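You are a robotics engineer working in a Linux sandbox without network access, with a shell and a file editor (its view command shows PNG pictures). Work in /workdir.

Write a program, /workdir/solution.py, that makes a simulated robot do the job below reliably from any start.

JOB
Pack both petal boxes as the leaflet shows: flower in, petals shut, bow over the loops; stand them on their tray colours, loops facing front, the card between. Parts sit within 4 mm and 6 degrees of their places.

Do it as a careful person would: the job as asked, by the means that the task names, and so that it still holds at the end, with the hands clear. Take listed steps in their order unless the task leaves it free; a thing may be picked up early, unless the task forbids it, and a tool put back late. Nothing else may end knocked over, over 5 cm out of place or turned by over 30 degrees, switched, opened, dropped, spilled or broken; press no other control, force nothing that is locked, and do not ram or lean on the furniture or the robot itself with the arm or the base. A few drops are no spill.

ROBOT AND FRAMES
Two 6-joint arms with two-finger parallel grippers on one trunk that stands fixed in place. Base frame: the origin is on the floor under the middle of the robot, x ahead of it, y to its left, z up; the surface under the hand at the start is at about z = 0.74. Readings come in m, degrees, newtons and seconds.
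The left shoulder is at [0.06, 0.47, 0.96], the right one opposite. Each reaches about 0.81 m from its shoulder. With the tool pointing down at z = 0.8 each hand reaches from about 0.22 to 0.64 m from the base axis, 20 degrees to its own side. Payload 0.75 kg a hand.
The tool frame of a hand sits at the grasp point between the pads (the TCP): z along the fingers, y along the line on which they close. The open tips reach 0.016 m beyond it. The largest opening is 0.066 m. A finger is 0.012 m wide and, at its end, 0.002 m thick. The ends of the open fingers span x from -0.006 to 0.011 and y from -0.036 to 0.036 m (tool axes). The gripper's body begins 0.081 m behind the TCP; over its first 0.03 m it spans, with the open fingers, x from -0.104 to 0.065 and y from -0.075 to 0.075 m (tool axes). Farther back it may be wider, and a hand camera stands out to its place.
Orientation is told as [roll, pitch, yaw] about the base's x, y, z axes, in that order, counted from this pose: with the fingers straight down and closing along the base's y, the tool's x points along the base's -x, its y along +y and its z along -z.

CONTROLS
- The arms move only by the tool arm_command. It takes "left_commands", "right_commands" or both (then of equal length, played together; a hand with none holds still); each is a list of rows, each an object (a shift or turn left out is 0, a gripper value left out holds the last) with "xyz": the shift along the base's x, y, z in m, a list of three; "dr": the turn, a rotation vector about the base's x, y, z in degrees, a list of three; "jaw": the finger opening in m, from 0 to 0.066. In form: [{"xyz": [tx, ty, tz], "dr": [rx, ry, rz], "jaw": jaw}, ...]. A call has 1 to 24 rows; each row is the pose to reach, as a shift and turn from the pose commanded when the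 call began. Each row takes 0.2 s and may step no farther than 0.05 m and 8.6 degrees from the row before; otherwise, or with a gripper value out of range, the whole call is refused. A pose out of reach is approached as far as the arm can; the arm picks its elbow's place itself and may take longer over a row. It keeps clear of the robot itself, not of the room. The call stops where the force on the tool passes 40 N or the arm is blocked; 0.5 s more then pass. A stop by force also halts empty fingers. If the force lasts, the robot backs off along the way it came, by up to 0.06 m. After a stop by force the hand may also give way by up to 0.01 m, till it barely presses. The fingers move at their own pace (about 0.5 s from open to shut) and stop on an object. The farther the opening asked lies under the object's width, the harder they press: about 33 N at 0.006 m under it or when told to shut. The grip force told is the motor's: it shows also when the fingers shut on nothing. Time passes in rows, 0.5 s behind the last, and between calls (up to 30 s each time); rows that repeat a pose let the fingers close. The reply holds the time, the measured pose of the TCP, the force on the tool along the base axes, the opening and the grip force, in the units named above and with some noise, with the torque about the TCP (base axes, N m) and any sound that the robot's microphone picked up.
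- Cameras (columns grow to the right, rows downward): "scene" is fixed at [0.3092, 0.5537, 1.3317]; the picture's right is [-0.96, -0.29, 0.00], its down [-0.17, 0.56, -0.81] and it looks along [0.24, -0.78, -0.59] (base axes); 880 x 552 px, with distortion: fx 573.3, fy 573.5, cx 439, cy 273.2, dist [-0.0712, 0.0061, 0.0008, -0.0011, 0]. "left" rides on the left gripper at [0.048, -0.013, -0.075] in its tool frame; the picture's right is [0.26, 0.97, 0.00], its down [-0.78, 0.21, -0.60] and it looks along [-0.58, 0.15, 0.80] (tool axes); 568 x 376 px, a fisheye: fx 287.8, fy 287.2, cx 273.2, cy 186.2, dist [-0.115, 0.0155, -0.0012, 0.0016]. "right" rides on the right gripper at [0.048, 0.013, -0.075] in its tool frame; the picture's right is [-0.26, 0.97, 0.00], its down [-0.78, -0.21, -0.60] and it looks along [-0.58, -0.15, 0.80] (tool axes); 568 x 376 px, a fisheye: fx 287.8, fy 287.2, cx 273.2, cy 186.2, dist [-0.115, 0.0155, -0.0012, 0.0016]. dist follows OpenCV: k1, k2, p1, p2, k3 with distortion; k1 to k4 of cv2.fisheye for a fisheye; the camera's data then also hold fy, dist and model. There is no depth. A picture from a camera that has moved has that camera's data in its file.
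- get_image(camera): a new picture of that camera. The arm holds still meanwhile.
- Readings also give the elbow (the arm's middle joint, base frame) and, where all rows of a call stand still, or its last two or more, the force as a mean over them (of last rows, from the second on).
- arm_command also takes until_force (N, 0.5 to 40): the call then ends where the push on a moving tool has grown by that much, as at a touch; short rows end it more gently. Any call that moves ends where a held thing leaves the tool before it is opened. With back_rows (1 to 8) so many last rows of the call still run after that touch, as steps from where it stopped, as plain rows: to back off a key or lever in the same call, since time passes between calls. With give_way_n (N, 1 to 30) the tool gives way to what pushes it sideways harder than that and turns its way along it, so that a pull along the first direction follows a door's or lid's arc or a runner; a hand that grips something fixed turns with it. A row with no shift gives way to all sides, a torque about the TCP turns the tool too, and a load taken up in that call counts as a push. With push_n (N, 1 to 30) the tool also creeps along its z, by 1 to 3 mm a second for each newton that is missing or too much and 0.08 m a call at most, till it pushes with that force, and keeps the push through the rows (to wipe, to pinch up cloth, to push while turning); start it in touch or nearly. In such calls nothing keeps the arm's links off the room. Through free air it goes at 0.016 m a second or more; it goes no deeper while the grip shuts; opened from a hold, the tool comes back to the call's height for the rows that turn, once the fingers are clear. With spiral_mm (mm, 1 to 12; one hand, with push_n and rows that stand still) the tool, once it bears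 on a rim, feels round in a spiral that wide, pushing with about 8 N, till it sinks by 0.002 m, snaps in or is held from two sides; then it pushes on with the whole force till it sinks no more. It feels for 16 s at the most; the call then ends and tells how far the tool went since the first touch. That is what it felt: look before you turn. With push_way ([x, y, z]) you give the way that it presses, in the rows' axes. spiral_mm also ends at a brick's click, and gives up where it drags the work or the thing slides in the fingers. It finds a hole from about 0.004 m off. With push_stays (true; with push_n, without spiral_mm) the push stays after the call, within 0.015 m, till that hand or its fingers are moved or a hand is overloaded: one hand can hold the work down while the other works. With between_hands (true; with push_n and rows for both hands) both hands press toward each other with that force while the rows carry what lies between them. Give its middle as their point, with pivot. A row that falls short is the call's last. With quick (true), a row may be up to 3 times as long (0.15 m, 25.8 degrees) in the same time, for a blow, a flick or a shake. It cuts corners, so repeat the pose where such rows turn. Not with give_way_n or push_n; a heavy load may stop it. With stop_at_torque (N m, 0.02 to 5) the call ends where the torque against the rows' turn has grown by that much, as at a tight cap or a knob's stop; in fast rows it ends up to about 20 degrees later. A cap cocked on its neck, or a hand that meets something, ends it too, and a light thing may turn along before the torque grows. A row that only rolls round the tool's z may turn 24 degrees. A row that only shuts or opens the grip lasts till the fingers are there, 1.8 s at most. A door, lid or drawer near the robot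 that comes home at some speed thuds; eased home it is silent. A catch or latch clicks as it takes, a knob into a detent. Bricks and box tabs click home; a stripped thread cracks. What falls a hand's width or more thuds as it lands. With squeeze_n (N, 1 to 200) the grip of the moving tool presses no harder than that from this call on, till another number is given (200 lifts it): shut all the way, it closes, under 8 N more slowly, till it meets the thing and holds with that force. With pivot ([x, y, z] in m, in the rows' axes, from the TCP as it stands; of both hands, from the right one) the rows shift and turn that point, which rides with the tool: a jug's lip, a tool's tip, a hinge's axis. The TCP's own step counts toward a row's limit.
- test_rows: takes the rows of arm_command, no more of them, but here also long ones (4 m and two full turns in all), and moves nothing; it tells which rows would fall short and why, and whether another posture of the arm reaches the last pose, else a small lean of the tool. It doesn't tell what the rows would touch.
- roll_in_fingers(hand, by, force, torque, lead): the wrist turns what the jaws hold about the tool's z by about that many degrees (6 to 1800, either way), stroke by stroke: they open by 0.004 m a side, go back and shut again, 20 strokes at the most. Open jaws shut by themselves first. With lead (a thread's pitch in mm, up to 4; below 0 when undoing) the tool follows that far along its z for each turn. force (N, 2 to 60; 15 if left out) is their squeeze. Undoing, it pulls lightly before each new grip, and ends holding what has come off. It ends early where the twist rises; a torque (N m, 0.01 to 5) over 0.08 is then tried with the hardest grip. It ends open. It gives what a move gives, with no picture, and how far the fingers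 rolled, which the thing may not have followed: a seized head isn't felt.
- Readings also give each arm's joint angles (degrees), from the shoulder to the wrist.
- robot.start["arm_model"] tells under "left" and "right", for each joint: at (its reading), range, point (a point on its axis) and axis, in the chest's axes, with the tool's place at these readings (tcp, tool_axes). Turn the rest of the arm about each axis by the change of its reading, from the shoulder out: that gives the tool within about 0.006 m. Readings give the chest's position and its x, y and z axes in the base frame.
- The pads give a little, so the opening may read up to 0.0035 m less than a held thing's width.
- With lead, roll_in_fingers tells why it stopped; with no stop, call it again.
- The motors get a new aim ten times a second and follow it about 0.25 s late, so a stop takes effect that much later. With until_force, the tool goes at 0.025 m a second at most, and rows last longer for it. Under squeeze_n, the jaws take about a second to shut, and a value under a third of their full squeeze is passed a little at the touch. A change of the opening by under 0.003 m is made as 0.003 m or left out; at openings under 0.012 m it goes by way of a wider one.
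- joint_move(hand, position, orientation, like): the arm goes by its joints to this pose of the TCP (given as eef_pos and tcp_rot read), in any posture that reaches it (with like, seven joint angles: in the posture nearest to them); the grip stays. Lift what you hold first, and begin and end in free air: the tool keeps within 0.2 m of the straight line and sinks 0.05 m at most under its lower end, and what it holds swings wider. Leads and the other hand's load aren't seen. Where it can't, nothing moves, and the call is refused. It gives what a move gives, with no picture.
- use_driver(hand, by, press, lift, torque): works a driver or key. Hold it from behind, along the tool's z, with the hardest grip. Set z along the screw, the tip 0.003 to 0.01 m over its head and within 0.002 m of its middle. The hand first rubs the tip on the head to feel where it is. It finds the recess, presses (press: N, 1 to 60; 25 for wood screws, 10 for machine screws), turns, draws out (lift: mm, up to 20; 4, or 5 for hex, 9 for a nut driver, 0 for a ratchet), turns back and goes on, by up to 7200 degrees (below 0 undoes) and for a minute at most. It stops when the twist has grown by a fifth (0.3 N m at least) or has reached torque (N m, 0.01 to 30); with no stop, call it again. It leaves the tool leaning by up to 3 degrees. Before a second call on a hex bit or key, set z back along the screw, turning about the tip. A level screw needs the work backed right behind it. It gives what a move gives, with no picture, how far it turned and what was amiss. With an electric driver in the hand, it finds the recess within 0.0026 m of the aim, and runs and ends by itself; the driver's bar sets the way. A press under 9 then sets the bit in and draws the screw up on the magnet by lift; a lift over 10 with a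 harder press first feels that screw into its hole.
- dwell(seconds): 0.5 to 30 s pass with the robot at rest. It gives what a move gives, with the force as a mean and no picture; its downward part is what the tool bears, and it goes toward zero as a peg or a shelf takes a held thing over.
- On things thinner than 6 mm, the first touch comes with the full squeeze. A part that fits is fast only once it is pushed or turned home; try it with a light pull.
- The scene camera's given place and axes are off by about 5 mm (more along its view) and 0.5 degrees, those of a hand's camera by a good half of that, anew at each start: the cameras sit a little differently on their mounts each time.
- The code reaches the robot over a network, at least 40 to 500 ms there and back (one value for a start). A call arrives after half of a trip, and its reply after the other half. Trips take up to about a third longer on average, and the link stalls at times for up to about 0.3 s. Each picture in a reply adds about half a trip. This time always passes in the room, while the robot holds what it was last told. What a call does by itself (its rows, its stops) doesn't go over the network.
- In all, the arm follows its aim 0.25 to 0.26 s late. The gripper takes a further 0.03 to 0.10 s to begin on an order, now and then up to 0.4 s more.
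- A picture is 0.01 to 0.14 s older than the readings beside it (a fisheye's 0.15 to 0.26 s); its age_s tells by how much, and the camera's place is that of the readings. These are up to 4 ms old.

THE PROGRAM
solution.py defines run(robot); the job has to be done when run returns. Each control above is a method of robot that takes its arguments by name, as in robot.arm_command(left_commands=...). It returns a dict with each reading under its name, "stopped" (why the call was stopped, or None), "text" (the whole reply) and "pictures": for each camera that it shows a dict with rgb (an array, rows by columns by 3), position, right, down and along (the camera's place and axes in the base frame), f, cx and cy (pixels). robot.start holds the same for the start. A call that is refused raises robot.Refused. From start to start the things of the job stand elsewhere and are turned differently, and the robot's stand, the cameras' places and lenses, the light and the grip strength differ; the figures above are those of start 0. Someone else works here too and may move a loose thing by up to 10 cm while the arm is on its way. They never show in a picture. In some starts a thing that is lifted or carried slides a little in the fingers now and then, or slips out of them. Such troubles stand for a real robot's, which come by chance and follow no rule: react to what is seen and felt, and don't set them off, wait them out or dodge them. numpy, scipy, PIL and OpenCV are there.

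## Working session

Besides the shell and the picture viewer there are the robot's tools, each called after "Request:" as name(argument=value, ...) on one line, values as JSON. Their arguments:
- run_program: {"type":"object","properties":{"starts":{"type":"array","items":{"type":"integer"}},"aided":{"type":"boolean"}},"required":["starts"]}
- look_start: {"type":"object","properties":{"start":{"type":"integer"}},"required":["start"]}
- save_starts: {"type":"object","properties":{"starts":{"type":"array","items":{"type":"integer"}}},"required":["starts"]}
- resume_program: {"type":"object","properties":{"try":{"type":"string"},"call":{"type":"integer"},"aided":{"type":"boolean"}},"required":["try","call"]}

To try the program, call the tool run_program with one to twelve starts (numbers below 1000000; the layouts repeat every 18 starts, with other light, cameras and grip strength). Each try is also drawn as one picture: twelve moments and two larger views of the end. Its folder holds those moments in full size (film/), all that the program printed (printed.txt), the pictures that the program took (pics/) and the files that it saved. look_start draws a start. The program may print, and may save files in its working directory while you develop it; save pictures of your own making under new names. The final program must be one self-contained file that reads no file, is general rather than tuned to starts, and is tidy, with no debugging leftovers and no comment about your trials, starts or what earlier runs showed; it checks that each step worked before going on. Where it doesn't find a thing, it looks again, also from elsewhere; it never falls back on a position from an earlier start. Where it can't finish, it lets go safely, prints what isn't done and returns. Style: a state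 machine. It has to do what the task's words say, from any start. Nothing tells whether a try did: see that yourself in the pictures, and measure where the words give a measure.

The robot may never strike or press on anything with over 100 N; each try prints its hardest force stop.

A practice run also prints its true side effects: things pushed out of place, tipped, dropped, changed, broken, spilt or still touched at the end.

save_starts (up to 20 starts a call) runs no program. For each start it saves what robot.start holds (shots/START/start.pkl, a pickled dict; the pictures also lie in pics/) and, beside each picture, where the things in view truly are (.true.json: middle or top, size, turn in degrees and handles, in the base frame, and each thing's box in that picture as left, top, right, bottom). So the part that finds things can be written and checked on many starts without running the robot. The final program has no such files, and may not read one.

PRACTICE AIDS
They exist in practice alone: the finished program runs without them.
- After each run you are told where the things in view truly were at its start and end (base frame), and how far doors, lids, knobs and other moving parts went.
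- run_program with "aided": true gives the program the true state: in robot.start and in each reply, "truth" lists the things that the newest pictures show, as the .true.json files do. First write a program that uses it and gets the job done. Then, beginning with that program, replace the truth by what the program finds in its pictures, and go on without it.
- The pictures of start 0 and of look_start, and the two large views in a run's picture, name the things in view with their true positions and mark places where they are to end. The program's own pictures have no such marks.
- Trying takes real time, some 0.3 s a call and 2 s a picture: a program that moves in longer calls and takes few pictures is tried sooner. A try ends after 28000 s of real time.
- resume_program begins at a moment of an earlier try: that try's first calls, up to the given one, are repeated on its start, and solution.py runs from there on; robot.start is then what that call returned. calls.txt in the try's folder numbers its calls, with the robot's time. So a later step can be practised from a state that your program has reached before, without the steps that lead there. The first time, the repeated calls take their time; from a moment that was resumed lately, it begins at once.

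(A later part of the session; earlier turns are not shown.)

```bash
cd /workdir && cat src/c_moves.py
```

```text
# ---------------------------------------------------------------- where a hand can be

ORIGIN = np.zeros(3), np.eye(3)


def at_tip(tip, R):
    """The tool pose that has the fingers' ends at this point."""
    return np.asarray(tip, float) - R @ TIP, R


def tip_of(pose):
    return pose[0] + pose[1] @ TIP


def drawn_back(pose, by):
    return pose[0] - pose[1][:, 2] * by, pose[1]


def raised(pose, by):
    return pose[0] + UP * by, pose[1]


def no_lower(pose, height):
    return raised(pose, max(0.0, height - tip_of(pose)[2]))


def carried(pose, start, end):
    """Where a pose goes that rides on a frame which moves from start to end."""
    spin = end[1] @ start[1].T
    return end[0] + spin @ (pose[0] - start[0]), spin @ pose[1]


HAND_CORNERS = np.array([[x, y * side, z] for x, y, z in ((0.03, 0.075, -0.065), (-0.03, 0.075, -0.065), (0.03, 0.075, -0.11),
                                                          (-0.03, 0.075, -0.11), (0.068, 0.03, -0.07), (0.068, 0.03, -0.11),
                                                          (-0.112, 0.021, -0.1)) for side in (-1, 1)])
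STAND_FRONT, STAND_TOP = 0.179, 0.864       # the robot's own stand, with a margin


def strain(hand, pose):
    """How awkward a pose is for an arm; infinite where the arm cannot take it."""
    found = postures(hand, *pose)
    wrist, corners = pose[0] - HAND * pose[1][:, 2], pose[0] + HAND_CORNERS @ pose[1].T
    if (not found or not within_limits(found[0]) or abs(found[0][5]) > 162 or found[0][4] < 15 or wrist[0] < 0.19
            or np.any((corners[:, 0] < STAND_FRONT) & (corners[:, 2] < STAND_TOP))):
        return np.inf
    stretch = np.linalg.norm(wrist - shoulder(hand))
    return (max(0, stretch - 0.52) / 0.04) ** 2 + (max(0, 0.25 - wrist[0]) / 0.05) ** 2 + (found[0][5] / 160) ** 4


def gap(pose, jaw, points):
    """About how far the hand stays from the points."""
    x, y, z = ((points - pose[0]) @ pose[1]).T
    y, back = np.abs(y) - jaw / 2, TIP[2] - z
    fingers = np.max([-0.0013 - 0.33 * back - x, x - 0.0088 - 0.21 * back, -y, y - 0.002 - 0.39 * back, -back], 0)
    body = np.max([np.abs(x) - 0.027, y - 0.045, 0.071 - back], 0)
    cameras = np.max([x - 0.068, -0.113 - x, y + jaw / 2 - 0.03, np.where(x > 0, 0.085, 0.11) - back], 0)
    return min(fingers.min(), body.min(), cameras.min())


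def crowding(pose, jaw, points):
    room = gap(pose, jaw, points)
    return np.inf if room < 0.002 else (max(0, 0.012 - room) / 0.004) ** 2


def from_line(points, a, b):
    """The level distances of points from the line between a and b."""
    way = (b - a)[:2]
    t = np.clip((points[:, :2] - a[:2]) @ way / (way @ way + 1e-9), 0, 1)
    return np.linalg.norm(points[:, :2] - a[:2] - t[:, None] * way, axis=1)


# ---------------------------------------------------------------- how things are gripped

Grip = namedtuple("Grip", "jaw squeeze widths release radius hang")
GRIPS = {"box": Grip(0.02, 10, (-1, 0.004), 0.02, 0.1, 0.035),
         "shut box": Grip(OPEN, 6, (0.049, 0.058), OPEN, 0.04, 0),
         "flower": Grip(0.056, 6, (0.028, 0.041), 0.047, 0.02, 0),
         "bow": Grip(0.06, 8, (0.02, 0.056), 0.058, 0.03, 0),
         "card": Grip(0.024, 10, (-1, 0.005), 0.016, 0.036, 0.002),
         "tray": Grip(0.042, 10, (0.046, 0.067), 0.042, 0.14, 0)}
# How far a thing's values may be off in the hand: the fingers centre and square it, but it may slide between them.
IN_HAND = {"flower": [0.004, 0.0015, 0.004, 0.1, 0.1, 0.1], "bow": [0.004, 0.0007, 0.004, 2, 1.5, 4],
           "box": [0.003, 0.001, 0.003, 2, 1.5, 3, 2, 2, 2, 2], "card": [0.005, 0.0003, 0.001, 0.5, 0.5, 4, 0.0001]}
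Transfer = namedtuple("Transfer", "cost hand pick goal")
Held = namedtuple("Held", "hand name grip inside")      # inside: the thing's frame in the tool's


def leaning(point, low, axes, leans):
    """Grips about a point, leaning round the line on which the fingers close, with the tips down to low."""
    for R in (axes, axes @ Rz(180)):
        for lean in leans:
            tool = R @ Ry(lean)
            depth = (point[2] - low - 0.005 * abs(np.sin(np.radians(lean)))) / -tool[2, 2]
            yield (lean / 22) ** 2, at_tip(point + tool[:, 2] * depth, tool)


def grips(name, values):
    """The poses in which a thing can be taken, each with a cost."""
    kind, (p, R) = kind_of(name), frame(values)
    if kind == "box":
        for k in (1, 3):
            origin, axes = petal_frame(k, values[6 + k])
            tip = p + R @ (origin + axes @ [0.0095, 0, 0.044])
            for roll in (90, -90):
                for lean in (0, 12, -12):
                    yield (lean / 10) ** 2, at_tip(tip, R @ pointing(90 * k + 180, 15, roll) @ Ry(lean))
    elif kind == "flower":
        waist, low = (0.015, 0.007) if name == "rose" else (0.008, 0.003)
        for toward in range(0, 180, 30):
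            yield from leaning(p + UP * waist, p[2] + low, pointing(toward, 0), (0, 15, -15, 30, -30))
    elif kind == "bow":
        for across, extra in ((0, 0), (90, 8)):
            for cost, pose in leaning(p + UP * 0.006, p[2] + 0.003, R @ Rz(across) @ DOWN, (0, 12, -12, 24, -24, 36, -36)):
                yield cost + extra, pose
    elif kind == "card":
        for tilt in (0, 4, -4, 8, -8):
            for cost, pose in leaning(p + UP * 0.044, p[2] + 0.034, R @ turn([tilt, 0, 0]) @ DOWN, (0, 10, -10, 20, -20, 30, -30)):
                yield cost + (tilt / 4) ** 2, pose
    else:
        for x in POCKET_AT.values():
            for diagonal in (45, -45):
                yield from leaning(p + R @ [x, 0, 0.013], p[2] + 0.008, R @ pointing(diagonal, 0), range(-40, 41, 10))


# The leaflet leans away at the back of the table, and other work lies at its left end.
LEAFLET = np.array([[0.63 + 0.55 * z, y, TABLE + z] for z in np.arange(0.02, 0.27, 0.03) for y in np.arange(-0.24, 0.3, 0.03)])
OTHER_WORK = np.array([[x, y, TABLE + z] for x in np.arange(0.22, 0.5, 0.02) for y, z in ((0.47, 0.03), (0.5, 0.06), (0.54, 0.06))])


class Hands:
    """Moves the hands round what stands on the table, and takes things from place to place."""

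    def __init__(self, robot):
        self.arms = Arms(robot)
        self.eyes = Eyes(robot, self.arms)
        self.world = self.eyes.world
        self.holder = None          # the frame of the card's holder
        self.holding = None
        self.taken_from = None      # the held thing's frame when it was taken
        self.slipped = False        # whether the robot has felt it leave the fingers
        self.packed = set()         # things that have become part of a box

    def points(self, name, values=None):
        """Points on a thing."""
        values = self.world[name] if values is None else values
        if name == "tray":
            return placed(TRAY, *frame(values))[1]
        return np.vstack([shape[1] for shape in looks_of(name, values, UP).values()])

    def obstacles(self, *but):
        known = [self.points(name) for name in THINGS if self.eyes.sightings[name] and name not in (*but, *self.packed)]
        return np.vstack(known + [LEAFLET, OTHER_WORK] + ([placed(HOLDER, *self.holder)[1]] if self.holder else []))

    def together(self, paths, step=0.02, **options):
        """Move hands through their waypoints."""
        stop = self.arms.play({hand: self.arms.plan(hand, path, step) for hand, path in paths.items()}, **options)
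        if stop:
            self.slipped |= "left the tool" in stop
            raise Trouble(f"a move was stopped: {stop}")

    def go(self, hand, *waypoints, **options):
        self.together({hand: waypoints}, **options)

    def hover(self, hand, pose):
        """Stop exactly at a pose in free air."""
        self.go(hand, pose, pose)
        self.arms.settle({hand: pose})

    def feel_down(self, hand, pose, depth):
        """Lower a hand from a pose in small steps, until something stops it or it has gone this deep."""
        stalls, height = 0, self.arms[hand].pose[0][2]
        while stalls < 2 and height > pose[0][2] - depth:
            self.go(hand, (np.r_[pose[0][:2], height - 0.0025], pose[1]), free=False)
            before, height = height, self.arms[hand].pose[0][2]
            stalls = stalls + 1 if before - height < 0.001 else 0

    def rest_pose(self, hand):
        return at_tip([0.27, -0.45 * SIDE[hand], TABLE + 0.2], pointing(0, 0))

    def park(self, hand):
        if np.linalg.norm(self.arms[hand].pose[0] - self.rest_pose(hand)[0]) > 0.03:
            self.travel(hand, self.rest_pose(hand), alone=False)

    def travel(self, hand, goal, jaw=OPEN, alone=True):
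        """Take an empty hand to a pose, over whatever stands between."""
        if alone:
            self.park(OTHER[hand])
        start, points = self.arms[hand].pose, self.obstacles()
        far = np.linalg.norm(start[0] - goal[0]) > 0.06 or np.linalg.norm(turn_of(goal[1] @ start[1].T)) > 25
        if not far:
            return self.go(hand, (*goal, jaw))
        self.eyes.new_posture(hand)
        near = (from_line(points, start[0], goal[0]) < 0.11) & (points[:, 2] < TABLE + 0.11) & (points[:, 0] < 0.63)
        height = max(points[near, 2], default=TABLE) + 0.04
        start = self.arms[hand].pose
        out = drawn_back(start, min(0.05, max(0, height - tip_of(start)[2])))
        ends = [postures(hand, *no_lower(pose, height)) for pose in (out, goal)]
        if not all(ends):
            raise Trouble(f"the {hand} arm cannot rise over the things")
        a, b = ends[0][0], ends[1][0]
        fine = [no_lower(forward(hand, a + (b - a) * t), height) for t in np.linspace(0, 1, 41)]
        effort = np.cumsum([max(np.linalg.norm(p[0] - q[0]) / 0.038, np.linalg.norm(turn_of(p[1] @ q[1].T)) / 6.8)
                            for p, q in zip(fine, fine[1:])])
        shares = np.interp(np.linspace(0, effort[-1], int(effort[-1]) + 2), np.r_[0, effort], np.linspace(0, 1, 41))
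        across = [(*no_lower(forward(hand, a + (b - a) * t), height), jaw) for t in shares]
        self.go(hand, out, across[0][:2], *across, across[-1], (*goal, jaw), step=0.042)

    def look(self, hand, *names):
        """Take a picture with a hand's camera; gives those of the things that show."""
        view = self.eyes.view(hand)
        return [name for name in names if self.eyes.sight(view, name)]

    def route(self, hand, name, start, end):
        """Waypoints that carry a thing level and low from one tool pose to above another, or None."""
        grip, points = GRIPS[kind_of(name)], self.obstacles(name)
        away = from_line(points, tip_of(start), tip_of(end))
        if kind_of(name) == "box":
            away = away - 0.05
        under = max(points[(away < grip.radius + 0.012) & (points[:, 0] < 0.63), 2], default=TABLE)
        beside = max(points[(away < 0.12) & (points[:, 0] < 0.63), 2], default=TABLE)
        above = {"box": 0.04, "card": 0.036}.get(kind_of(name), 0.007) + grip.hang
        height = max(under + above + 0.014, beside - 0.045, tip_of(start)[2] + 0.02 + grip.hang, tip_of(end)[2] + 0.025 + grip.hang)
        start, end = no_lower(start, height), no_lower(end, height)
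        spin = heading((end[1] @ start[1].T)[:, 0])
        rest = turn_of(end[1] @ (Rz(spin) @ start[1]).T)
        for way in (spin, spin - 360 * np.sign(spin)):
            count = int(max(np.linalg.norm(end[0] - start[0]) / 0.026, abs(way) / 6.5)) + 1
            poses = [at_tip(tip_of(start) + (tip_of(end) - tip_of(start)) * t, turn(rest * t) @ Rz(way * t) @ start[1])
                     for t in np.linspace(0, 1, count + 1)]
            if all(strain(hand, pose) < np.inf for pose in poses) and self.arms[hand].joint_path(poses, postures(hand, *start)[0]):
                return poses
        return None

    def plan(self, name, goals, *hosts):
        """The easiest way to take a thing to one of the goals (cost, frame), or None; hosts are to receive it."""
        values, points = self.world[name], self.obstacles(name, *hosts)
        kind, now = kind_of(name), frame(values)
        jaw, goals = GRIPS[kind].jaw, sorted(goals, key=lambda goal: goal[0])
        picks = []
        for cost, pose in grips(name, values):
            costs = {hand: cost + strain(hand, pose) + 0.2 * strain(hand, drawn_back(pose, 0.08)) for hand in SIDE}
            if min(costs.values()) < np.inf:
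                near = crowding(pose, jaw, points)
                picks += [(cost + near, hand, pose) for hand, cost in costs.items()]
        best = Transfer(1e3, None, None, None)
        for cost, hand, pose in sorted(picks, key=lambda pick: pick[0]):
            for extra, goal in goals:
                if cost + extra >= best.cost:
                    break
                place = carried(pose, now, goal)
                total = cost + extra + strain(hand, place) + np.linalg.norm(turn_of(goal[1] @ now[1].T)) / 200
                if total < best.cost:
                    total += crowding(place, GRIPS[kind].release, points)
                if total < best.cost and (kind == "tray" or self.route(hand, name, pose, place)):
                    best = Transfer(total, hand, pose, goal)
        return best if best.hand else None

    def reach_for(self, name, goals, *hosts):
        """Bring a hand before a thing and look at it there, until it is where the grip was planned for."""
        for _ in range(4):
            transfer = self.plan(name, goals, *hosts)
            if transfer is None:
                raise Trouble(f"no grip takes the {name} where it is to go")
            before = frame(self.world[name])
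            self.travel(transfer.hand, drawn_back(transfer.pick, 0.09 if kind_of(name) in ("box", "tray") else 0.07))
            if not self.look(transfer.hand, name):
                self.eyes.lose(name)
                raise Trouble(f"the {name} is not where it was")
            now = frame(self.world[name])
            if np.linalg.norm(now[0] - before[0]) < 0.012 and np.linalg.norm(turn_of(now[1] @ before[1].T)) < 7:
                return transfer._replace(pick=carried(transfer.pick, before, now))
        raise Trouble(f"the {name} does not stay in place")

    def close_on(self, name, transfer):
        hand, grip = transfer.hand, GRIPS[kind_of(name)]
        before = (*drawn_back(transfer.pick, 0.028), grip.jaw)
        self.go(hand, before, before, before, squeeze_n=grip.squeeze)
        self.go(hand, transfer.pick, step=0.008)
        width = self.arms.jaw(hand, OPEN if name == "tray" else 0, squeeze_n=grip.squeeze)
        if not grip.widths[0] < width < grip.widths[1]:
            self.arms.jaw(hand, grip.jaw)
            raise Trouble(f"the grip on the {name} is {width * 1000:.0f} mm wide")
        self.hold(hand, name, grip)

    def hold(self, hand, name, grip):
        """Note how a thing sits between the fingers."""
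        self.taken_from, self.slipped = frame(self.world[name]), False
        self.holding = Held(hand, name, grip, carried(self.taken_from, self.arms[hand].pose, ORIGIN))

    def still_held(self):
        """The fingers' width tells it, but not for thin card."""
        least = self.holding.grip.widths[0]
        return self.arms[self.holding.hand].width > least if least > 0 else not self.slipped

    def feel_held(self):
        if not self.still_held():
            raise Trouble(f"the {self.holding.name} has slipped out of the fingers")

    def held_frame(self):
        return carried(self.holding.inside, ORIGIN, self.arms[self.holding.hand].pose)

    def pose_for(self, goal):
        """The tool pose that puts the held thing into this frame."""
        return carried(ORIGIN, self.holding.inside, goal)

    def expect(self, name, where, spread, more=None):
        """Believe a thing to be in this frame, give or take the spread of its six values and of its petals."""
        more = self.world[name][6:] if more is None else more
        self.world.put(name, np.r_[values_of(*where), more],
                       np.r_[spread[:6], [spread[6] if kind_of(name) == "box" else 0.0005] * len(more)])

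    def check_held(self, *others):
        """Look how the thing sits in the fingers, and at others; gives whether all of them show."""
        hand, name, _, (p, R) = self.holding
        self.feel_held()
        kind, view = kind_of(name), self.eyes.view(hand)
        seen = [self.eyes.sight(view, other) for other in others]
        view.in_hand = True
        values = np.r_[values_of(DOWN @ p, DOWN @ R), [0] if kind == "card" else self.world[name][6:]]
        values[[1, 3, 4]] = 0, 90 * np.round(values[3] / 90), 0
        fit = self.eyes.attempt(view, name, values, np.array(IN_HAND[kind]), (24, 16, 10, 6, 4, 3))
        if fit.fitting < 0.5 or fit.in_sight < 0.2:
            return False
        self.holding = self.holding._replace(inside=carried(frame(fit.x[self.world.at[name]]), self.world.camera(view, fit.x),
                                                            mounted(hand, self.world[hand + " mount"])))
        return all(seen)

    def touch_down(self, level):
        """Lower the held thing on to a level, which tells how deep it hangs in the fingers, and raise it again."""
        hand = self.holding.hand
        pose = self.arms[hand].pose
        start = raised(pose, level + 0.009 - self.held_frame()[0][2])
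        self.go(hand, start)
        self.feel_down(hand, start, 0.016)
        p, R = self.held_frame()
        self.holding = self.holding._replace(inside=carried((np.r_[p[:2], level], R), self.arms[hand].pose, ORIGIN))
        self.go(hand, raised(self.arms[hand].pose, 0.006), pose, free=False)

    def carry(self, goal):
        """Lift the held thing and bring it over its goal."""
        hand, name = self.holding[:2]
        route = self.route(hand, name, self.arms[hand].pose, self.pose_for(goal))
        if route is None:
            raise Trouble(f"the {name} cannot be carried to its goal")
        self.eyes.loose.discard(name)
        self.go(hand, route[0], step=0.012)
        self.feel_held()
        self.eyes.new_posture(hand)
        self.go(hand, *route, step=0.035)
        self.feel_held()

    def let_go(self, spread):
        """Open the fingers, draw the hand back and expect the thing where it was let go."""
        hand, name, grip, _ = self.holding
        kind, where = kind_of(name), self.held_frame()
        self.arms.jaw(hand, grip.release)
        self.holding = None
        pose = self.arms[hand].pose
        self.go(hand, drawn_back(pose, 0.03), step=0.01)
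        self.go(hand, (*drawn_back(pose, 0.09 if kind in ("box", "tray") else 0.07), OPEN), squeeze_n=200)
        self.expect(name, where, spread)
```

```bash
cd /workdir && sed -n 1,300p src/d_job.py
```

```text
# ---------------------------------------------------------------- the job

FLOWER_OF = {"green": "rose", "pink": "peony"}
BENCH = np.array([0.33, 0.0, TABLE])     # here both hands can point straight down into the tray
RESTING = 0.016                          # height of an open box's floor as it rests on a pocket's rim
ABOVE, PINCH, BOW_SEAT = 0.105, 0.022, 0.058     # heights over a box's floor: fingers to look and to pinch, the bow
ROCKING = [0.001, 0.001, 0.0005, 1, 0.5, 0.5, 4, 4, 4, 4]        # how much it may have shifted there since it was seen
WEDGED, PLAY = 4.0, 9.7                  # a box's twist when it is wedged in its pocket; what both side petals then gape together
NEARLY_SHUT, SHUT = 7.0, 5.5             # the most that a side petal may gape during the work, and at its end


def from_rectangle(points, where, half):
    """The level distances of points from a rectangle in a frame."""
    return np.linalg.norm(np.maximum(np.abs((points - where[0]) @ where[1])[:, :2] - half, 0), axis=1)


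def side_profile(angle):
    """Distances from the box's middle, and heights, along a side petal."""
    origin, axes = petal_frame(0, angle)
    return (origin + SIDE_EDGE @ axes.T).T[::2]


def petal_tips(box):
    return [side_profile(angle)[0, -1] for angle in box[[7, 9]]]


def pocket_under(box):
    """The middle of the floor of the pocket against whose walls a box's petals lean."""
    out = (POCKET_RIM - POCKET_FLOOR) * np.sin(np.radians(box[6:]))
    return np.r_[box[:2], TABLE + POCKET_FLOOR] + Rz(box[3]) @ np.r_[out[:2] - out[2:], 0] / 2


def nearest(goals, to):
    return min(goals, key=lambda goal: np.abs(goal[1][1] - to[1]).sum())[1]


class Packer(Hands):
    """The steps of the job; each checks its own outcome and raises Trouble where it is amiss."""

    def __init__(self, robot):
        super().__init__(robot)
        self.robot = robot
        self.tray_fetched = False
        self.bows = {}              # the bow that sits on each box
        self.wedged = set()         # the boxes whose pockets keep them shut
        self.surveys = 0

    # ------------------------------------------------------------ looking

    def missing(self, names=THINGS):
        return [name for name in names if self.eyes.sightings[name] < 2]

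    def take_in(self, view):
        for name in THINGS:
            if name in self.eyes.loose:
                self.eyes.sight(view, name)
        if self.eyes.sightings["card"] and "card" in self.eyes.loose:
            card = self.world["card"]
            self.holder = np.r_[card[:2], TABLE], Rz(card[3])

    def wake(self):
        start = self.robot.start["pictures"]
        for hand in SIDE:
            self.eyes.view(hand, start[hand])
        self.take_in(self.eyes.view("scene", start["scene"]))
        for hand in SIDE:
            self.arms.jump(hand, postures(hand, *raised(self.rest_pose(hand), 0.025))[0])

    def survey(self):
        """Look over the table, each time from other places; after the first time only until nothing is missing."""
        self.take_in(self.eyes.view("scene"))
        lower, aside = 0.03 * (self.surveys % 3), 20 * (self.surveys % 2)
        for hand, side in SIDE.items():
            for x, y, yaw, tilt in ((0.26, 0.12, 15, 0), (0.38, 0.15, 60, 15), (0.5, 0.28, -15, 0), (0.52, 0.36, 105, 0)):
                if self.missing() or not self.surveys:
                    self.travel(hand, at_tip([x, -y * side, TABLE + 0.26 - lower], pointing((yaw - aside) * side, tilt)))
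                    self.take_in(self.eyes.view(hand))
        self.surveys += 1
        if self.missing(THINGS if self.tray_fetched else ("green box", "pink box", "tray", "card")):
            raise Trouble("not found: " + ", ".join(self.missing()))

    # ------------------------------------------------------------ making room

    def bench(self):
        """The tray's frame while it is worked on."""
        return BENCH, Rz(90 * np.sign(wrap(self.world["tray"][3])))

    def lane(self, start, end):
        """Frames along which the tray slides clear of the card's holder."""
        holder = placed(HOLDER, *self.holder)[1]
        lanes = []
        for corner in ((start[0] + end[0]) / 2, np.r_[start[0][0], end[0][1:]], np.r_[end[0][0], start[0][1:]]):
            middle = corner, turn(turn_of(end[1] @ start[1].T) / 2) @ start[1]
            frames = [start] + between(start, middle, 0.012, 2) + between(middle, end, 0.012, 2)
            lanes.append((min(0.015, *(from_rectangle(holder, where, TRAY_HALF).min() for where in frames)), frames))
        return max(lanes, key=lambda lane: lane[0])[1]

    def room_left(self, points):
        """How far points stay from the places that the tray and the open boxes on it need."""
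        lane = [] if self.tray_fetched else self.lane(frame(self.world["tray"]), self.bench())[::2]
        return np.min([from_rectangle(points, self.bench(), half) for half in ((0.19, 0.04), (0.14, 0.075))]
                      + [from_rectangle(points, where, TRAY_HALF) for where in lane], 0)

    def pocket(self, colour, z=0.0):
        p, R = frame(self.world["tray"])
        return p + R @ [POCKET_AT[colour], 0, z]

    def side_of(self, colour):
        """1 where this colour's pocket lies to the left on the bench, -1 to the right."""
        return np.sign(self.bench()[1][1, 0] * POCKET_AT[colour])

    def bow_of(self, colour):
        spare = [name for name in BOWS if name not in self.bows.values()]
        return self.bows.get(colour) or max(spare, key=lambda name: self.world[name][1] * self.side_of(colour))

    def free_spots(self, name, toward, in_lane=False):
        """Goals on the table for a thing, the cheaper the nearer to a point."""
        kind, now = kind_of(name), self.world[name]
        others = cKDTree(self.obstacles(name)[:, :2])
        own = self.points(name, lying(name)[0])[::7]
        middles = np.array([[x, y, TABLE] for x in np.arange(0.25, 0.56, 0.025) for y in np.arange(-0.425, 0.43, 0.025)])
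        away = np.linalg.norm(middles[:, :2] - toward, axis=1)
        goals = []
        for yaw in range(0, 180, 45 if kind == "box" else 180):
            outlines = (middles[:, None] + own @ Rz(yaw).T) * [1, 1, 0]
            apart = others.query(outlines[..., :2])[0].min(1)
            free = (apart > 0.018) & (np.abs(outlines[..., 1]).max(1) < 0.465) & (outlines[..., 0].min(1) > STAND_FRONT + 0.008)
            if in_lane:
                free &= away < np.linalg.norm(now[:2] - toward) - 0.05
            else:
                free &= self.room_left(outlines.reshape(-1, 3)).reshape(len(middles), -1).min(1) > 0.024
            costs = 12 * away + 60 * np.maximum(0, 0.045 - apart)
            turns = (yaw, yaw + 180) if kind == "box" else now[3] + np.arange(0, 360, 45)
            goals += [(cost, (middle, Rz(a))) for cost, middle in zip(costs[free], middles[free]) for a in turns]
        return goals

    def set_aside(self, name, goals, *hosts):
        transfer = self.reach_for(name, goals, *hosts)
        self.close_on(name, transfer)
        self.carry(transfer.goal)
        self.go(transfer.hand, raised(self.pose_for(transfer.goal), 0.001), step=0.01)
        self.let_go([0.005, 0.005, 0.0003, 4, 0.2, 0.2, 4])
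        self.lay_flat(name)
        if not self.look(transfer.hand, name):
            self.eyes.fallen.add(name)
            self.eyes.lose(name)
            raise Trouble(f"the {name} is not where it was put")

    def lay_flat(self, name):
        """Believe a thing to lie on the table, about where it is thought to be."""
        values, spread = lying(name)
        values[[0, 1, 3]], spread[:2] = self.world[name][[0, 1, 3]], 0.006
        self.world.put(name, values, spread * np.r_[1, 1, 1, 0.5, 1, 1, [2] * (len(values) - 6)])
        self.eyes.loose.add(name)
        self.eyes.fallen.discard(name)

    def ways_to_clear(self, blocking, bays):
        """Moves that make way, as (thing, goals, the most it may cost), the most useful first."""
        boxes = [name for name in blocking if kind_of(name) == "box"]
        small = [name for name in bays if kind_of(name) != "box" and self.eyes.sightings[name]]
        for name in boxes:
            yield name, self.free_spots(name, bays[name]), 6
        for box in boxes:
            for name in small:
                if np.linalg.norm(self.world[name][:2] - bays[box]) < 0.11:
                    yield name, [goal for goal in self.free_spots(name, bays[box] * 1.3)
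                                 if np.linalg.norm(goal[1][0][:2] - bays[box]) > 0.135], 12
            yield box, self.free_spots(box, bays[box], in_lane=True), 12
        for name in blocking:
            yield name, self.free_spots(name, bays[name]), np.inf

    def bay(self, colour):
        """About where things wait for the arm that packs this box."""
        return np.array([0.3, 0.3 * self.side_of(colour)])

    def bays(self):
        return {name: self.bay(colour) for colour, flower in FLOWER_OF.items()
                for name in (colour + " box", flower, self.bow_of(colour)) if name in self.eyes.loose}

    def blocking(self):
        """The things that lie on the table in the tray's way."""
        tray = frame(self.world["tray"])
        return [name for name in THINGS if name in self.bays() and self.eyes.sightings[name]
                and from_rectangle(self.world[name][None, :3], tray, TRAY_HALF)[0] > 0 and self.room_left(self.points(name)).min() < 0.012]

    def on_bench(self):
        p, R = frame(self.world["tray"])
        return np.linalg.norm(p - BENCH) < 0.02 and abs(turn_of(R @ self.bench()[1].T)[2]) < 8

    def clear(self):
        """Move the things that lie in the tray's way."""
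        if all(colour + " box" in self.eyes.loose for colour in POCKET_AT):
            self.tray_fetched = self.on_bench()
        for _ in range(14):
            for name, goals, limit in self.ways_to_clear(self.blocking(), self.bays()):
                transfer = self.plan(name, goals)
                if transfer and transfer.cost < limit:
                    self.set_aside(name, goals)
                    break
            else:
                break
        if self.blocking():
            raise Trouble("cannot clear away: " + ", ".join(self.blocking()))
        if self.missing():
            raise Trouble("not found: " + ", ".join(self.missing()))

    def fetch_tray(self):
        """Open the fingers into the corners of a pocket and slide the tray to the bench."""
        if self.tray_fetched:
            return
        self.take_in(self.eyes.view("scene"))
        transfer = self.reach_for("tray", [(0, self.bench())])
        if self.blocking():
            raise Trouble("in the tray's way: " + ", ".join(self.blocking()))
        hand, start = transfer.hand, frame(self.world["tray"])
        self.close_on("tray", transfer)
        self.go(hand, *[self.pose_for(where) for where in self.lane(start, transfer.goal)], free=False)
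        self.let_go([0.005, 0.005, 0.0003, 3, 0.2, 0.2])
        self.lay_flat("tray")
        if not self.look(hand, "tray"):
            self.eyes.lose("tray")
            raise Trouble("the tray is not where it was slid")
        if not self.on_bench():
            raise Trouble("the tray did not come along")
        self.tray_fetched = True

    # ------------------------------------------------------------ the flowers

    def within_reach(self, name, goals, colour):
        """Hand a thing over by way of the table where no arm takes it to its goal with ease."""
        transfer = self.plan(name, goals, colour + " box")
        if name in self.eyes.loose and (transfer is None or transfer.cost > 7):
            self.set_aside(name, self.free_spots(name, self.bay(colour)), colour + " box")

    def set_out(self, colour):
        """Rest the open box on its pocket, with the loops along the tray."""
        name = colour + " box"

        def goals():
            return [(0, (self.pocket(colour, RESTING), Rz(self.world["tray"][3] + a))) for a in (0, 180)]
        self.within_reach(name, goals(), colour)
        for _ in range(4):
            transfer = self.reach_for(name, goals())
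            hand = transfer.hand
            self.close_on(name, transfer)
            self.carry(transfer.goal)
            before = self.pocket(colour)
            self.look(hand, "tray")
            if np.linalg.norm(self.pocket(colour) - before) > 0.02:
                raise Trouble("the tray has been moved")
            place = self.pose_for(nearest(goals(), transfer.goal))
            self.hover(hand, raised(place, 0.03))
            self.go(hand, raised(place, 0.002), step=0.008)
            self.let_go([0.003, 0.003, 0.0007, 3, 2, 2, 9])
            if name not in self.look(hand, name, "tray"):
                self.eyes.lose(name)
                raise Trouble(f"the {name} is not on its pocket")
            box = self.world[name]
            if (np.linalg.norm((box[:3] - self.pocket(colour))[:2]) < 0.0035 and np.hypot(*box[4:6]) < 5
                    and abs(wrap(box[3] - self.world["tray"][3], 180)) < 4):
                return self.eyes.loose.discard("tray")
        raise Trouble(f"the {name} does not sit square on its pocket")

    def flower(self, colour):
        """Stand the flower in the middle of the box."""
        name, box = FLOWER_OF[colour], colour + " box"

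        def goals():
            return [(0, (self.world[box][:3] + UP * 0.001, Rz(self.world[name][3] + a))) for a in range(0, 360, 30)]
        self.within_reach(name, goals(), colour)
        for _ in range(4):
            transfer = self.reach_for(name, goals(), box)
            hand = transfer.hand
            self.close_on(name, transfer)
            self.carry(transfer.goal)
            self.world.loosen(box, ROCKING)
            self.check_held(box)
            place = self.pose_for((self.world[box][:3] + UP * 0.001, transfer.goal[1]))
            self.hover(hand, raised(place, 0.01))
            self.go(hand, place, step=0.005)
            self.let_go([0.003, 0.003, 0.001, 0.1, 0.1, 0.1])
            self.world.loosen(box, ROCKING)
            if len(self.look(hand, box, name)) < 2:
                raise Trouble(f"the {name} does not show in its box")
            if np.linalg.norm(self.world[name][:2] - self.world[box][:2]) < 0.002:
                return self.packed.add(name)
        raise Trouble(f"the {name} does not stand in the middle of its box")

    # ------------------------------------------------------------ the petals

    def hand_of(self, colour):
        return "left" if self.side_of(colour) > 0 else "right"

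    def faces_front(self, colour):
        return abs(wrap(self.world[colour + " box"][3] - self.world["tray"][3], 180)) > 45

    def twist_of(self, colour):
        """How far a box is from square with its pocket."""
```

```bash
cd /workdir && sed -n 300,580p src/d_job.py; cat src/e_run.py; cat dev/all.py; cat mk.sh; cat dev/sum.sh
```

```text
        """How far a box is from square with its pocket."""
        return wrap(self.world[colour + " box"][3] - self.world["tray"][3], 90)

    def tool_over(self, colour, twist=None):
        """Tool axes that close on a box's side petals and leave room for the other hand."""
        yaw = self.world[colour + " box"][3] + (0 if twist is None else twist - self.twist_of(colour))
        wish = 0 if self.faces_front(colour) else 90 * self.side_of(colour)
        return pointing(wish + wrap(yaw - wish, 180), 0)

    def see_box(self, hand, colour):
        name = colour + " box"
        self.world.loosen(name, [0.001, 0.001, 0.0003, 1.5, 0, 0, 4, 4, 4, 4])
        if not self.look(hand, name):
            raise Trouble(f"the {name} does not show on the tray")

    def over_box(self, colour, alone=True):
        """Bring its hand over a box and look at it from there."""
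        name, hand = colour + " box", self.hand_of(colour)
        for _ in range(3):
            place = self.world[name][:3]
            self.travel(hand, at_tip(place + UP * ABOVE, self.tool_over(colour)), alone=alone)
            self.see_box(hand, colour)
            if np.linalg.norm(self.world[name][:3] - place) < 0.008:
                return hand
        raise Trouble(f"the {name} does not stay in place")

    def sink(self, colour):
        """Press the box down into its pocket, whose rim raises the petals."""
        name, height = colour + " box", FLOWERS[FLOWER_OF[colour]][0][..., 2].max()
        hand = self.over_box(colour)
        for deeper in (0, 0.002, 0.004, 0.006):
            box = self.world[name]
            R, floor = self.tool_over(colour) @ Ry(3), np.r_[box[:2], TABLE + POCKET_FLOOR]
            self.arms.jaw(hand, 0)
            self.go(hand, at_tip(box[:3] + UP * (height + 0.008), R), step=0.012)
            self.go(hand, *[at_tip(floor + UP * (height - deeper), R)] * 2, step=0.002, free=False)
            self.go(hand, at_tip(floor + UP * ABOVE, R), (*at_tip(floor + UP * ABOVE, R), OPEN), step=0.012)
            self.expect(name, (floor + UP * 0.002, Rz(box[3])), [0.002, 0.002, 0.0015, 2, 1.5, 1.5, 7], [17] * 4)
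            self.see_box(hand, colour)
            if sum(petal_tips(self.world[name])) < OPEN - 0.004:
                return
        raise Trouble(f"the {name}'s petals stay too wide for the fingers")

    def straddle(self, *colours):
        """Slide the fingers down the outside of the boxes' side petals."""
        radii, heights = side_profile(9)
        paths, goals = {}, {}
        for colour in colours:
            box, hand, R = self.world[colour + " box"], self.hand_of(colour), self.tool_over(colour)
            tips, floor = petal_tips(box), pocket_under(box)
            between_tips = box[:3] + Rz(box[3]) @ [0, (tips[0] - tips[1]) / 2, 0]
            narrowest = OPEN if colour in self.wedged else 0.055
            paths[hand] = [at_tip(between_tips + UP * z, R) for z in (0.09, 0.078, 0.066, 0.066, 0.052)] + [
                (*at_tip(floor + UP * z, R), np.clip(2 * np.interp(z, heights, radii) + 0.003, narrowest, OPEN))
                for z in np.arange(0.052, PINCH, -0.004)]
            goals[hand] = at_tip(floor + UP * PINCH, R)
            self.expect(colour + " box", (floor, Rz(box[3])), [0.001] * 3 + [1] * 4, [0] * 4)
        self.together(paths, free=False, squeeze_n=5)
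        self.together({hand: [goal, goal] for hand, goal in goals.items()})
        self.arms.settle(goals)

    def pinch(self, *colours):
        """Press the side petals shut."""
        hands, grip = [self.hand_of(colour) for colour in colours], GRIPS["shut box"]
        self.wedged -= set(colours)
        self.arms.jaws(hands, 0, squeeze_n=grip.squeeze)
        for hand in hands:
            if not grip.widths[0] < self.arms[hand].width < grip.widths[1]:
                self.arms.jaws(hands, OPEN, 2)
                raise Trouble(f"the {hand} hand's grip on its box is {self.arms[hand].width * 1000:.0f} mm wide")

    def rise(self, *colours):
        """Draw the open fingers up from round the boxes."""
        self.together({self.hand_of(colour): [raised(self.arms[self.hand_of(colour)].pose, z) for z in np.linspace(0, ABOVE - PINCH, 7)]
                       for colour in colours}, squeeze_n=200)

    def twist(self, angles, **options):
        """Turn both hands about their boxes, against each other so that the tray stays, to these angles from square."""
        self.together({self.hand_of(colour): [at_tip(self.world[colour + " box"][:3] + UP * PINCH,
                                                     self.tool_over(colour, angle * self.side_of(colour))) for angle in angles]
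                       for colour in POCKET_AT}, **options)

    def wedge(self, squeeze, back):
        """Twist the pinched boxes until their pockets' walls keep all petals shut, and ease the fingers off."""
        self.twist((WEDGED, 7, 10, 10), free=False, squeeze_n=squeeze)
        self.arms.nudge(5, {hand: [-back] * 2 for hand in SIDE})
        self.arms.jaws(SIDE, 0, 2, squeeze_n=1.5)
        self.arms.jaws(SIDE, OPEN, 2)
        self.wedged = set(POCKET_AT)
        for colour in POCKET_AT:
            box = self.world[colour + " box"]
            self.expect(colour + " box", (box[:3], Rz(box[3] + WEDGED * self.side_of(colour) - self.twist_of(colour))), [0.001] * 3 + [1] * 4)

    def side_petals(self, colour):
        """Measure the side petals' angles of a box that stands between its hand's fingers."""
        name, view = colour + " box", self.eyes.view(self.hand_of(colour))
        box = gauge(view, self.world.camera(view), colour, self.world[name])
        if box is None or box[7] + box[9] < PLAY - 1:
            return np.full(2, np.inf)
        self.expect(name, (np.r_[box[:2], TABLE + POCKET_FLOOR], Rz(box[3])), [0.001, 0.001, 0.0003, 1, 0.2, 0.2, 1], box[6:])
        return box[[7, 9]]

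    def gape(self):
        """The widest angle of a side petal; the boxes also tell where the tray has crept."""
        widest = max(self.side_petals(colour).max() for colour in POCKET_AT)
        green, pink = (pocket_under(self.world[colour + " box"]) for colour in POCKET_AT)
        self.expect("tray", (np.r_[(green + pink)[:2] / 2, TABLE], Rz(heading(pink - green))), [0.002, 0.002, 0.0003, 1, 0.2, 0.2])
        return widest

    def shut(self, limit=NEARLY_SHUT):
        """Press the side petals shut, then the loop petals; again and again until none gapes by more than the limit."""
        for colour in sorted(POCKET_AT, key=lambda colour: abs(self.arms[self.hand_of(colour)].pose[0][1])):
            self.over_box(colour, alone=False)
        self.straddle(*POCKET_AT)
        widest = self.gape() if len(self.wedged) == 2 else np.inf
        for squeeze, back in ((20, 3), (10, 0)) * 3:
            if widest <= limit:
                break
            if self.wedged:
                self.twist([WEDGED] * 3)
            self.pinch(*POCKET_AT)
            self.wedge(squeeze, back)
            widest = self.gape()
        self.rise(*POCKET_AT)
        if widest > limit:
            raise Trouble("the petals do not stay shut")

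    def tighten(self):
        self.shut(SHUT)

    # ------------------------------------------------------------ bows, places and card

    def seat_of_bow(self, colour, yaw=0):
        box = self.world[colour + " box"]
        return box[:3] + UP * BOW_SEAT, Rz(box[3] + yaw)

    def slide_in(self, goal, height, deeper, step):
        """Lower the held thing straight into a frame from a height; gives whether it went in, else it is raised again."""
        hand, place = self.holding.hand, self.pose_for(goal)
        width = self.arms[hand].width
        self.go(hand, raised(place, height + 0.007))
        self.hover(hand, raised(place, height))
        self.go(hand, *[raised(place, -deeper)] * 2, step=step, free=False)
        if self.arms[hand].pose[0][2] < place[0][2] + 0.005 and abs(self.arms[hand].width - width) < 0.002:
            return True
        self.go(hand, raised(place, height + 0.007), step=0.01, free=False)
        return False

    def bow(self, colour):
        """Slide a bow down over both loops."""
        name, box = self.bow_of(colour), colour + " box"

        def goals():
            return [(0, self.seat_of_bow(colour, a)) for a in (0, 180)]
        self.within_reach(name, goals(), colour)
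        transfer = self.reach_for(name, goals(), box)
        hand = transfer.hand
        self.close_on(name, transfer)
        self.carry(transfer.goal)
        p, R = self.arms[hand].pose
        for back in (0.03, 0.045, 0.015):
            self.go(hand, (p - back * R[:, 0] * [1, 1, 0], R))
            if self.check_held(box) and self.slide_in(nearest(goals(), transfer.goal), 0.033, 0.002, 0.004):
                break
        else:
            raise Trouble(f"the bow does not slide over the {box}'s loops")
        self.let_go([0.002, 0.002, 0.002, 3, 3, 3])
        if name not in self.look(hand, box, name) or np.linalg.norm(self.world[name][:3] - self.seat_of_bow(colour)[0]) > 0.005:
            raise Trouble(f"the bow does not sit on the {box}")
        self.packed.add(name)
        self.bows[colour] = name

    def stand(self, colour):
        """Lift the box out of its pocket and stand it there with the loops facing front."""
        name, hand = colour + " box", self.over_box(colour)
        if self.faces_front(colour):
            return
        self.straddle(colour)
        self.pinch(colour)
        self.hold(hand, name, GRIPS["shut box"])
        floor, yaw = self.world[name][:3], self.world[name][3] - self.twist_of(colour)
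        turned = yaw - 90 * self.side_of(colour)
        self.go(hand, *[self.pose_for((floor + UP * z, Rz(a))) for z, a in ((0, yaw), (0.021, yaw), (0.021, yaw), (0.021, turned))],
                step=0.007)
        for _ in range(3):
            self.check_held()
            if self.slide_in((floor, Rz(turned)), 0.016, 0.001, 0.003):
                break
        else:
            raise Trouble(f"the {name} does not go into its pocket")
        self.holding = None
        self.arms.jaw(hand, OPEN, 2)
        self.rise(colour)
        self.expect(name, (floor, Rz(turned)), [0.002, 0.002, 0.0003, 1.5, 0.2, 0.2, 1], [0, 15, 0, 15])
        self.see_box(hand, colour)

    def card(self):
        """Stand the card in the tray's slot, turned until its ends touch both walls, which then keep it upright."""
        def goal(turned=0):
            tray, yaw = self.world["tray"], self.world["card"][3]
            return tray[:3] + UP * POCKET_FLOOR, Rz(yaw + wrap(tray[3] - yaw, 180) + turned)
        transfer = self.reach_for("card", [(0, goal())])
        hand = transfer.hand
        self.close_on("card", transfer)
        self.carry(transfer.goal)
        p, R = raised(self.pose_for(transfer.goal), 0.035)
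        for back in (0, -0.012, 0.006, -0.006, 0.012, 0):
            self.go(hand, (p - R[:, 1] * HAND_CAMERA[hand][0][1] - back * R[:, 0] * [1, 1, 0], R))
            self.touch_down(TABLE + TRAY_TOP)
            if not self.check_held("tray"):
                continue
            above = raised(self.pose_for(goal()), 0.016)
            self.go(hand, raised(above, 0.007))
            self.hover(hand, above)
            self.feel_down(hand, above, 0.017)
            if self.held_frame()[0][2] < TABLE + POCKET_FLOOR + 0.004:
                break
            self.go(hand, raised(above, 0.007), step=0.01, free=False)
        else:
            raise Trouble("the card does not go into its slot")
        self.go(hand, *[self.pose_for((self.held_frame()[0], goal(4)[1]))] * 2, free=False)
        self.arms.jaw(hand, 0, 2, squeeze_n=1.5)
        self.let_go([0.002, 0.002, 0.002, 2, 3, 3])

    def card_lean(self):
        """Look along the card from above; gives by how much it leans."""
        hand, (middle, axes) = self.hand_of("pink"), frame(self.world["tray"])
        p, R = at_tip(middle + UP * 0.096, pointing(-90 * SIDE[hand] + wrap(heading(axes[:, 0]) - 90, 180), 0))
        self.travel(hand, (p - R[:, 1] * HAND_CAMERA[hand][0][1], R))
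        view, fits = self.eyes.view(hand), []
        for lean in (-8, -4, 0, 4, 8):
            leant = axes @ turn([lean, 0, 0])
            self.expect("card", (middle + UP * POCKET_RIM - leant[:, 2] * (POCKET_RIM - POCKET_FLOOR), leant),
                        [0.002, 0.002, 0.0005, 1.5, 3, 3], [TRAY_TOP - POCKET_FLOOR])
            fits.append(self.world.fit(view, "card", self.world["card"], (12, 8, 5, 3, 3)))
        best = max(fits, key=lambda fit: fit.fitting * fit.in_sight)
        if best.fitting < 0.55 or best.in_sight < 0.5:
            raise Trouble("the card does not stand in its slot")
        self.eyes.accept("card", best)
        return abs(np.degrees(np.arcsin(frame(self.world["card"])[1][:, 2] @ axes[:, 1])))

    def upright(self):
        """Set the card anew while it leans; gives whether it had to be touched."""
        for touches in range(3):
            if self.card_lean() < 4.8:
                return touches > 0
            self.card()
        raise Trouble("the card does not stay upright")

    # ------------------------------------------------------------ after a trouble

    def put_back(self):
        """Set a thing that is still held down where it was taken; one that has slipped out is to be sought."""
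        (hand, name, grip, _), held = self.holding, self.still_held()
        if held and name != "tray":
            self.carry(self.taken_from)
            self.go(hand, self.pose_for(self.taken_from), step=0.005, free=False)
        self.let_go([0.005, 0.005, 0.001, 4, 2, 2, 6])
        if grip is GRIPS["shut box"]:
            self.expect(name, (self.taken_from[0], Rz(self.world[name][3])), [0.003, 0.003, 0.001, 6, 1, 1, 6], [0, 15, 0, 15])
        elif not held:
            self.eyes.lose(name)
        elif self.taken_from[0][2] < TABLE + 0.003:
            self.lay_flat(name)

    def let_all_go(self):
        """Empty both hands and take them out of the way."""
        if self.holding:
            self.put_back()
        for hand in SIDE:
            pose = self.arms[hand].pose
            if tip_of(pose)[2] < TABLE + 0.11:
                self.go(hand, drawn_back(pose, TABLE + 0.11 - tip_of(pose)[2]), step=0.012, free=False)
            self.arms.jaw(hand, OPEN, squeeze_n=200)
        for hand in SIDE:
            self.park(hand)


# ---------------------------------------------------------------- the state machine

class State(Enum):
    WAKE = "cameras calibrated"
    SURVEY = "parts found"
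    CLEAR = "room made for the tray"
    FETCH_TRAY = "tray within reach of both hands"
    SET_OUT = "{} box set out"
    FLOWER = "flower in the {} box"
    SINK = "{} box's petals raised"
    SHUT = "petals shut"
    BOW = "bow over the {} box's loops"
    STAND = "{} box on its colour, loops facing front"
    RESHUT = "petals shut after the turn"
    CARD = "card between the boxes"
    UPRIGHT = "card upright"
    TIGHTEN = "petals shut at the end"
    CHECK = "last check"
    RECOVER = "hands emptied after a trouble"
    FINISH = "hands clear"
    END = ""


Task = namedtuple("Task", "state colour", defaults=[None])
PLAN = [Task(State.WAKE), Task(State.SURVEY), Task(State.CLEAR), Task(State.FETCH_TRAY),
        *[Task(state, colour) for colour in POCKET_AT for state in (State.SET_OUT, State.FLOWER, State.SINK)],
        Task(State.SHUT),
        *[Task(state, colour) for state in (State.BOW, State.STAND) for colour in POCKET_AT],
        Task(State.RESHUT), Task(State.CARD), Task(State.UPRIGHT), Task(State.TIGHTEN), Task(State.CHECK)]
TRIES = 5       # how often one task may fail before the job is given up


class Job:
    """Goes from task to task of the plan; a trouble leads by way of RECOVER back to the first that is not done."""

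    def __init__(self, robot):
        self.packer = packer = Packer(robot)
        self.amiss = (Trouble, robot.Refused)
        self.task, self.done, self.failures = PLAN[0], set(), Counter()
        self.actions = {
            State.WAKE: packer.wake, State.SURVEY: packer.survey, State.CLEAR: packer.clear,
            State.FETCH_TRAY: packer.fetch_tray, State.SET_OUT: packer.set_out, State.FLOWER: packer.flower,
            State.SINK: packer.sink, State.SHUT: packer.shut, State.BOW: packer.bow, State.STAND: packer.stand,
            State.RESHUT: packer.shut, State.CARD: packer.card, State.UPRIGHT: packer.upright,
            State.TIGHTEN: packer.tighten, State.CHECK: self.check, State.RECOVER: self.recover,
            State.FINISH: packer.let_all_go}

    def check(self):
        """Touching the card eases the petals, so they are then tightened and checked once more."""
        if self.packer.upright():
            self.done.discard(Task(State.TIGHTEN))
            raise Trouble("the card had leant over")

    def recover(self):
        """Things may have moved, and a bow only goes over loops that are still together."""
        if self.left_to_do()[0].state is State.BOW:
            self.done.discard(Task(State.SHUT))
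        self.done -= {Task(State.SURVEY), Task(State.CLEAR), Task(State.FETCH_TRAY)}
        self.packer.let_all_go()

    def left_to_do(self):
        return [task for task in PLAN if task not in self.done]

    def step(self):
        task = self.task
        try:
            self.actions[task.state](*filter(None, [task.colour]))
        except self.amiss as trouble:
            print(f"{task.state.name}: {trouble}")
            self.failures[task] += 1
            if self.failures[task] < TRIES:
                self.task = task if task.state is State.FINISH else Task(State.RECOVER)
            else:
                self.task = Task(State.END if task.state is State.FINISH else State.FINISH)
        else:
            self.done.add(task)
            self.task = Task(State.END) if task.state is State.FINISH else (self.left_to_do() or [Task(State.FINISH)])[0]


def run(robot):
    job = Job(robot)
    while job.task.state is not State.END:
        job.step()
    undone = [task.state.value.format(task.colour) for task in job.left_to_do()]
    print("Not done: " + "; ".join(undone) if undone else "Both boxes are packed and on the tray, the card between them.")
def main(p): drive(p)
#!/bin/bash
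# ./mk.sh dev/eN.py -> experiment ; ./mk.sh -> final
cd /workdir
if [ -n "$1" ]; then cat src/*.py dev/x.py "$@" > solution.py; else cat src/*.py > solution.py; fi
python3 -c "import ast;ast.parse(open('solution.py').read())"
#!/bin/bash
# dev/sum.sh RUN : troubles and verdict of each start
for d in /workdir/runs/$1_start*; do echo "=== $(basename $d) $(grep '^== call' $d/notes.txt | tail -1 | cut -c3-40)"; grep -E '^(!!|END|  call|Traceback)' $d/notes.txt | cut -c1-${2:-330} | uniq -c | sed 's/^ *//'; done
```

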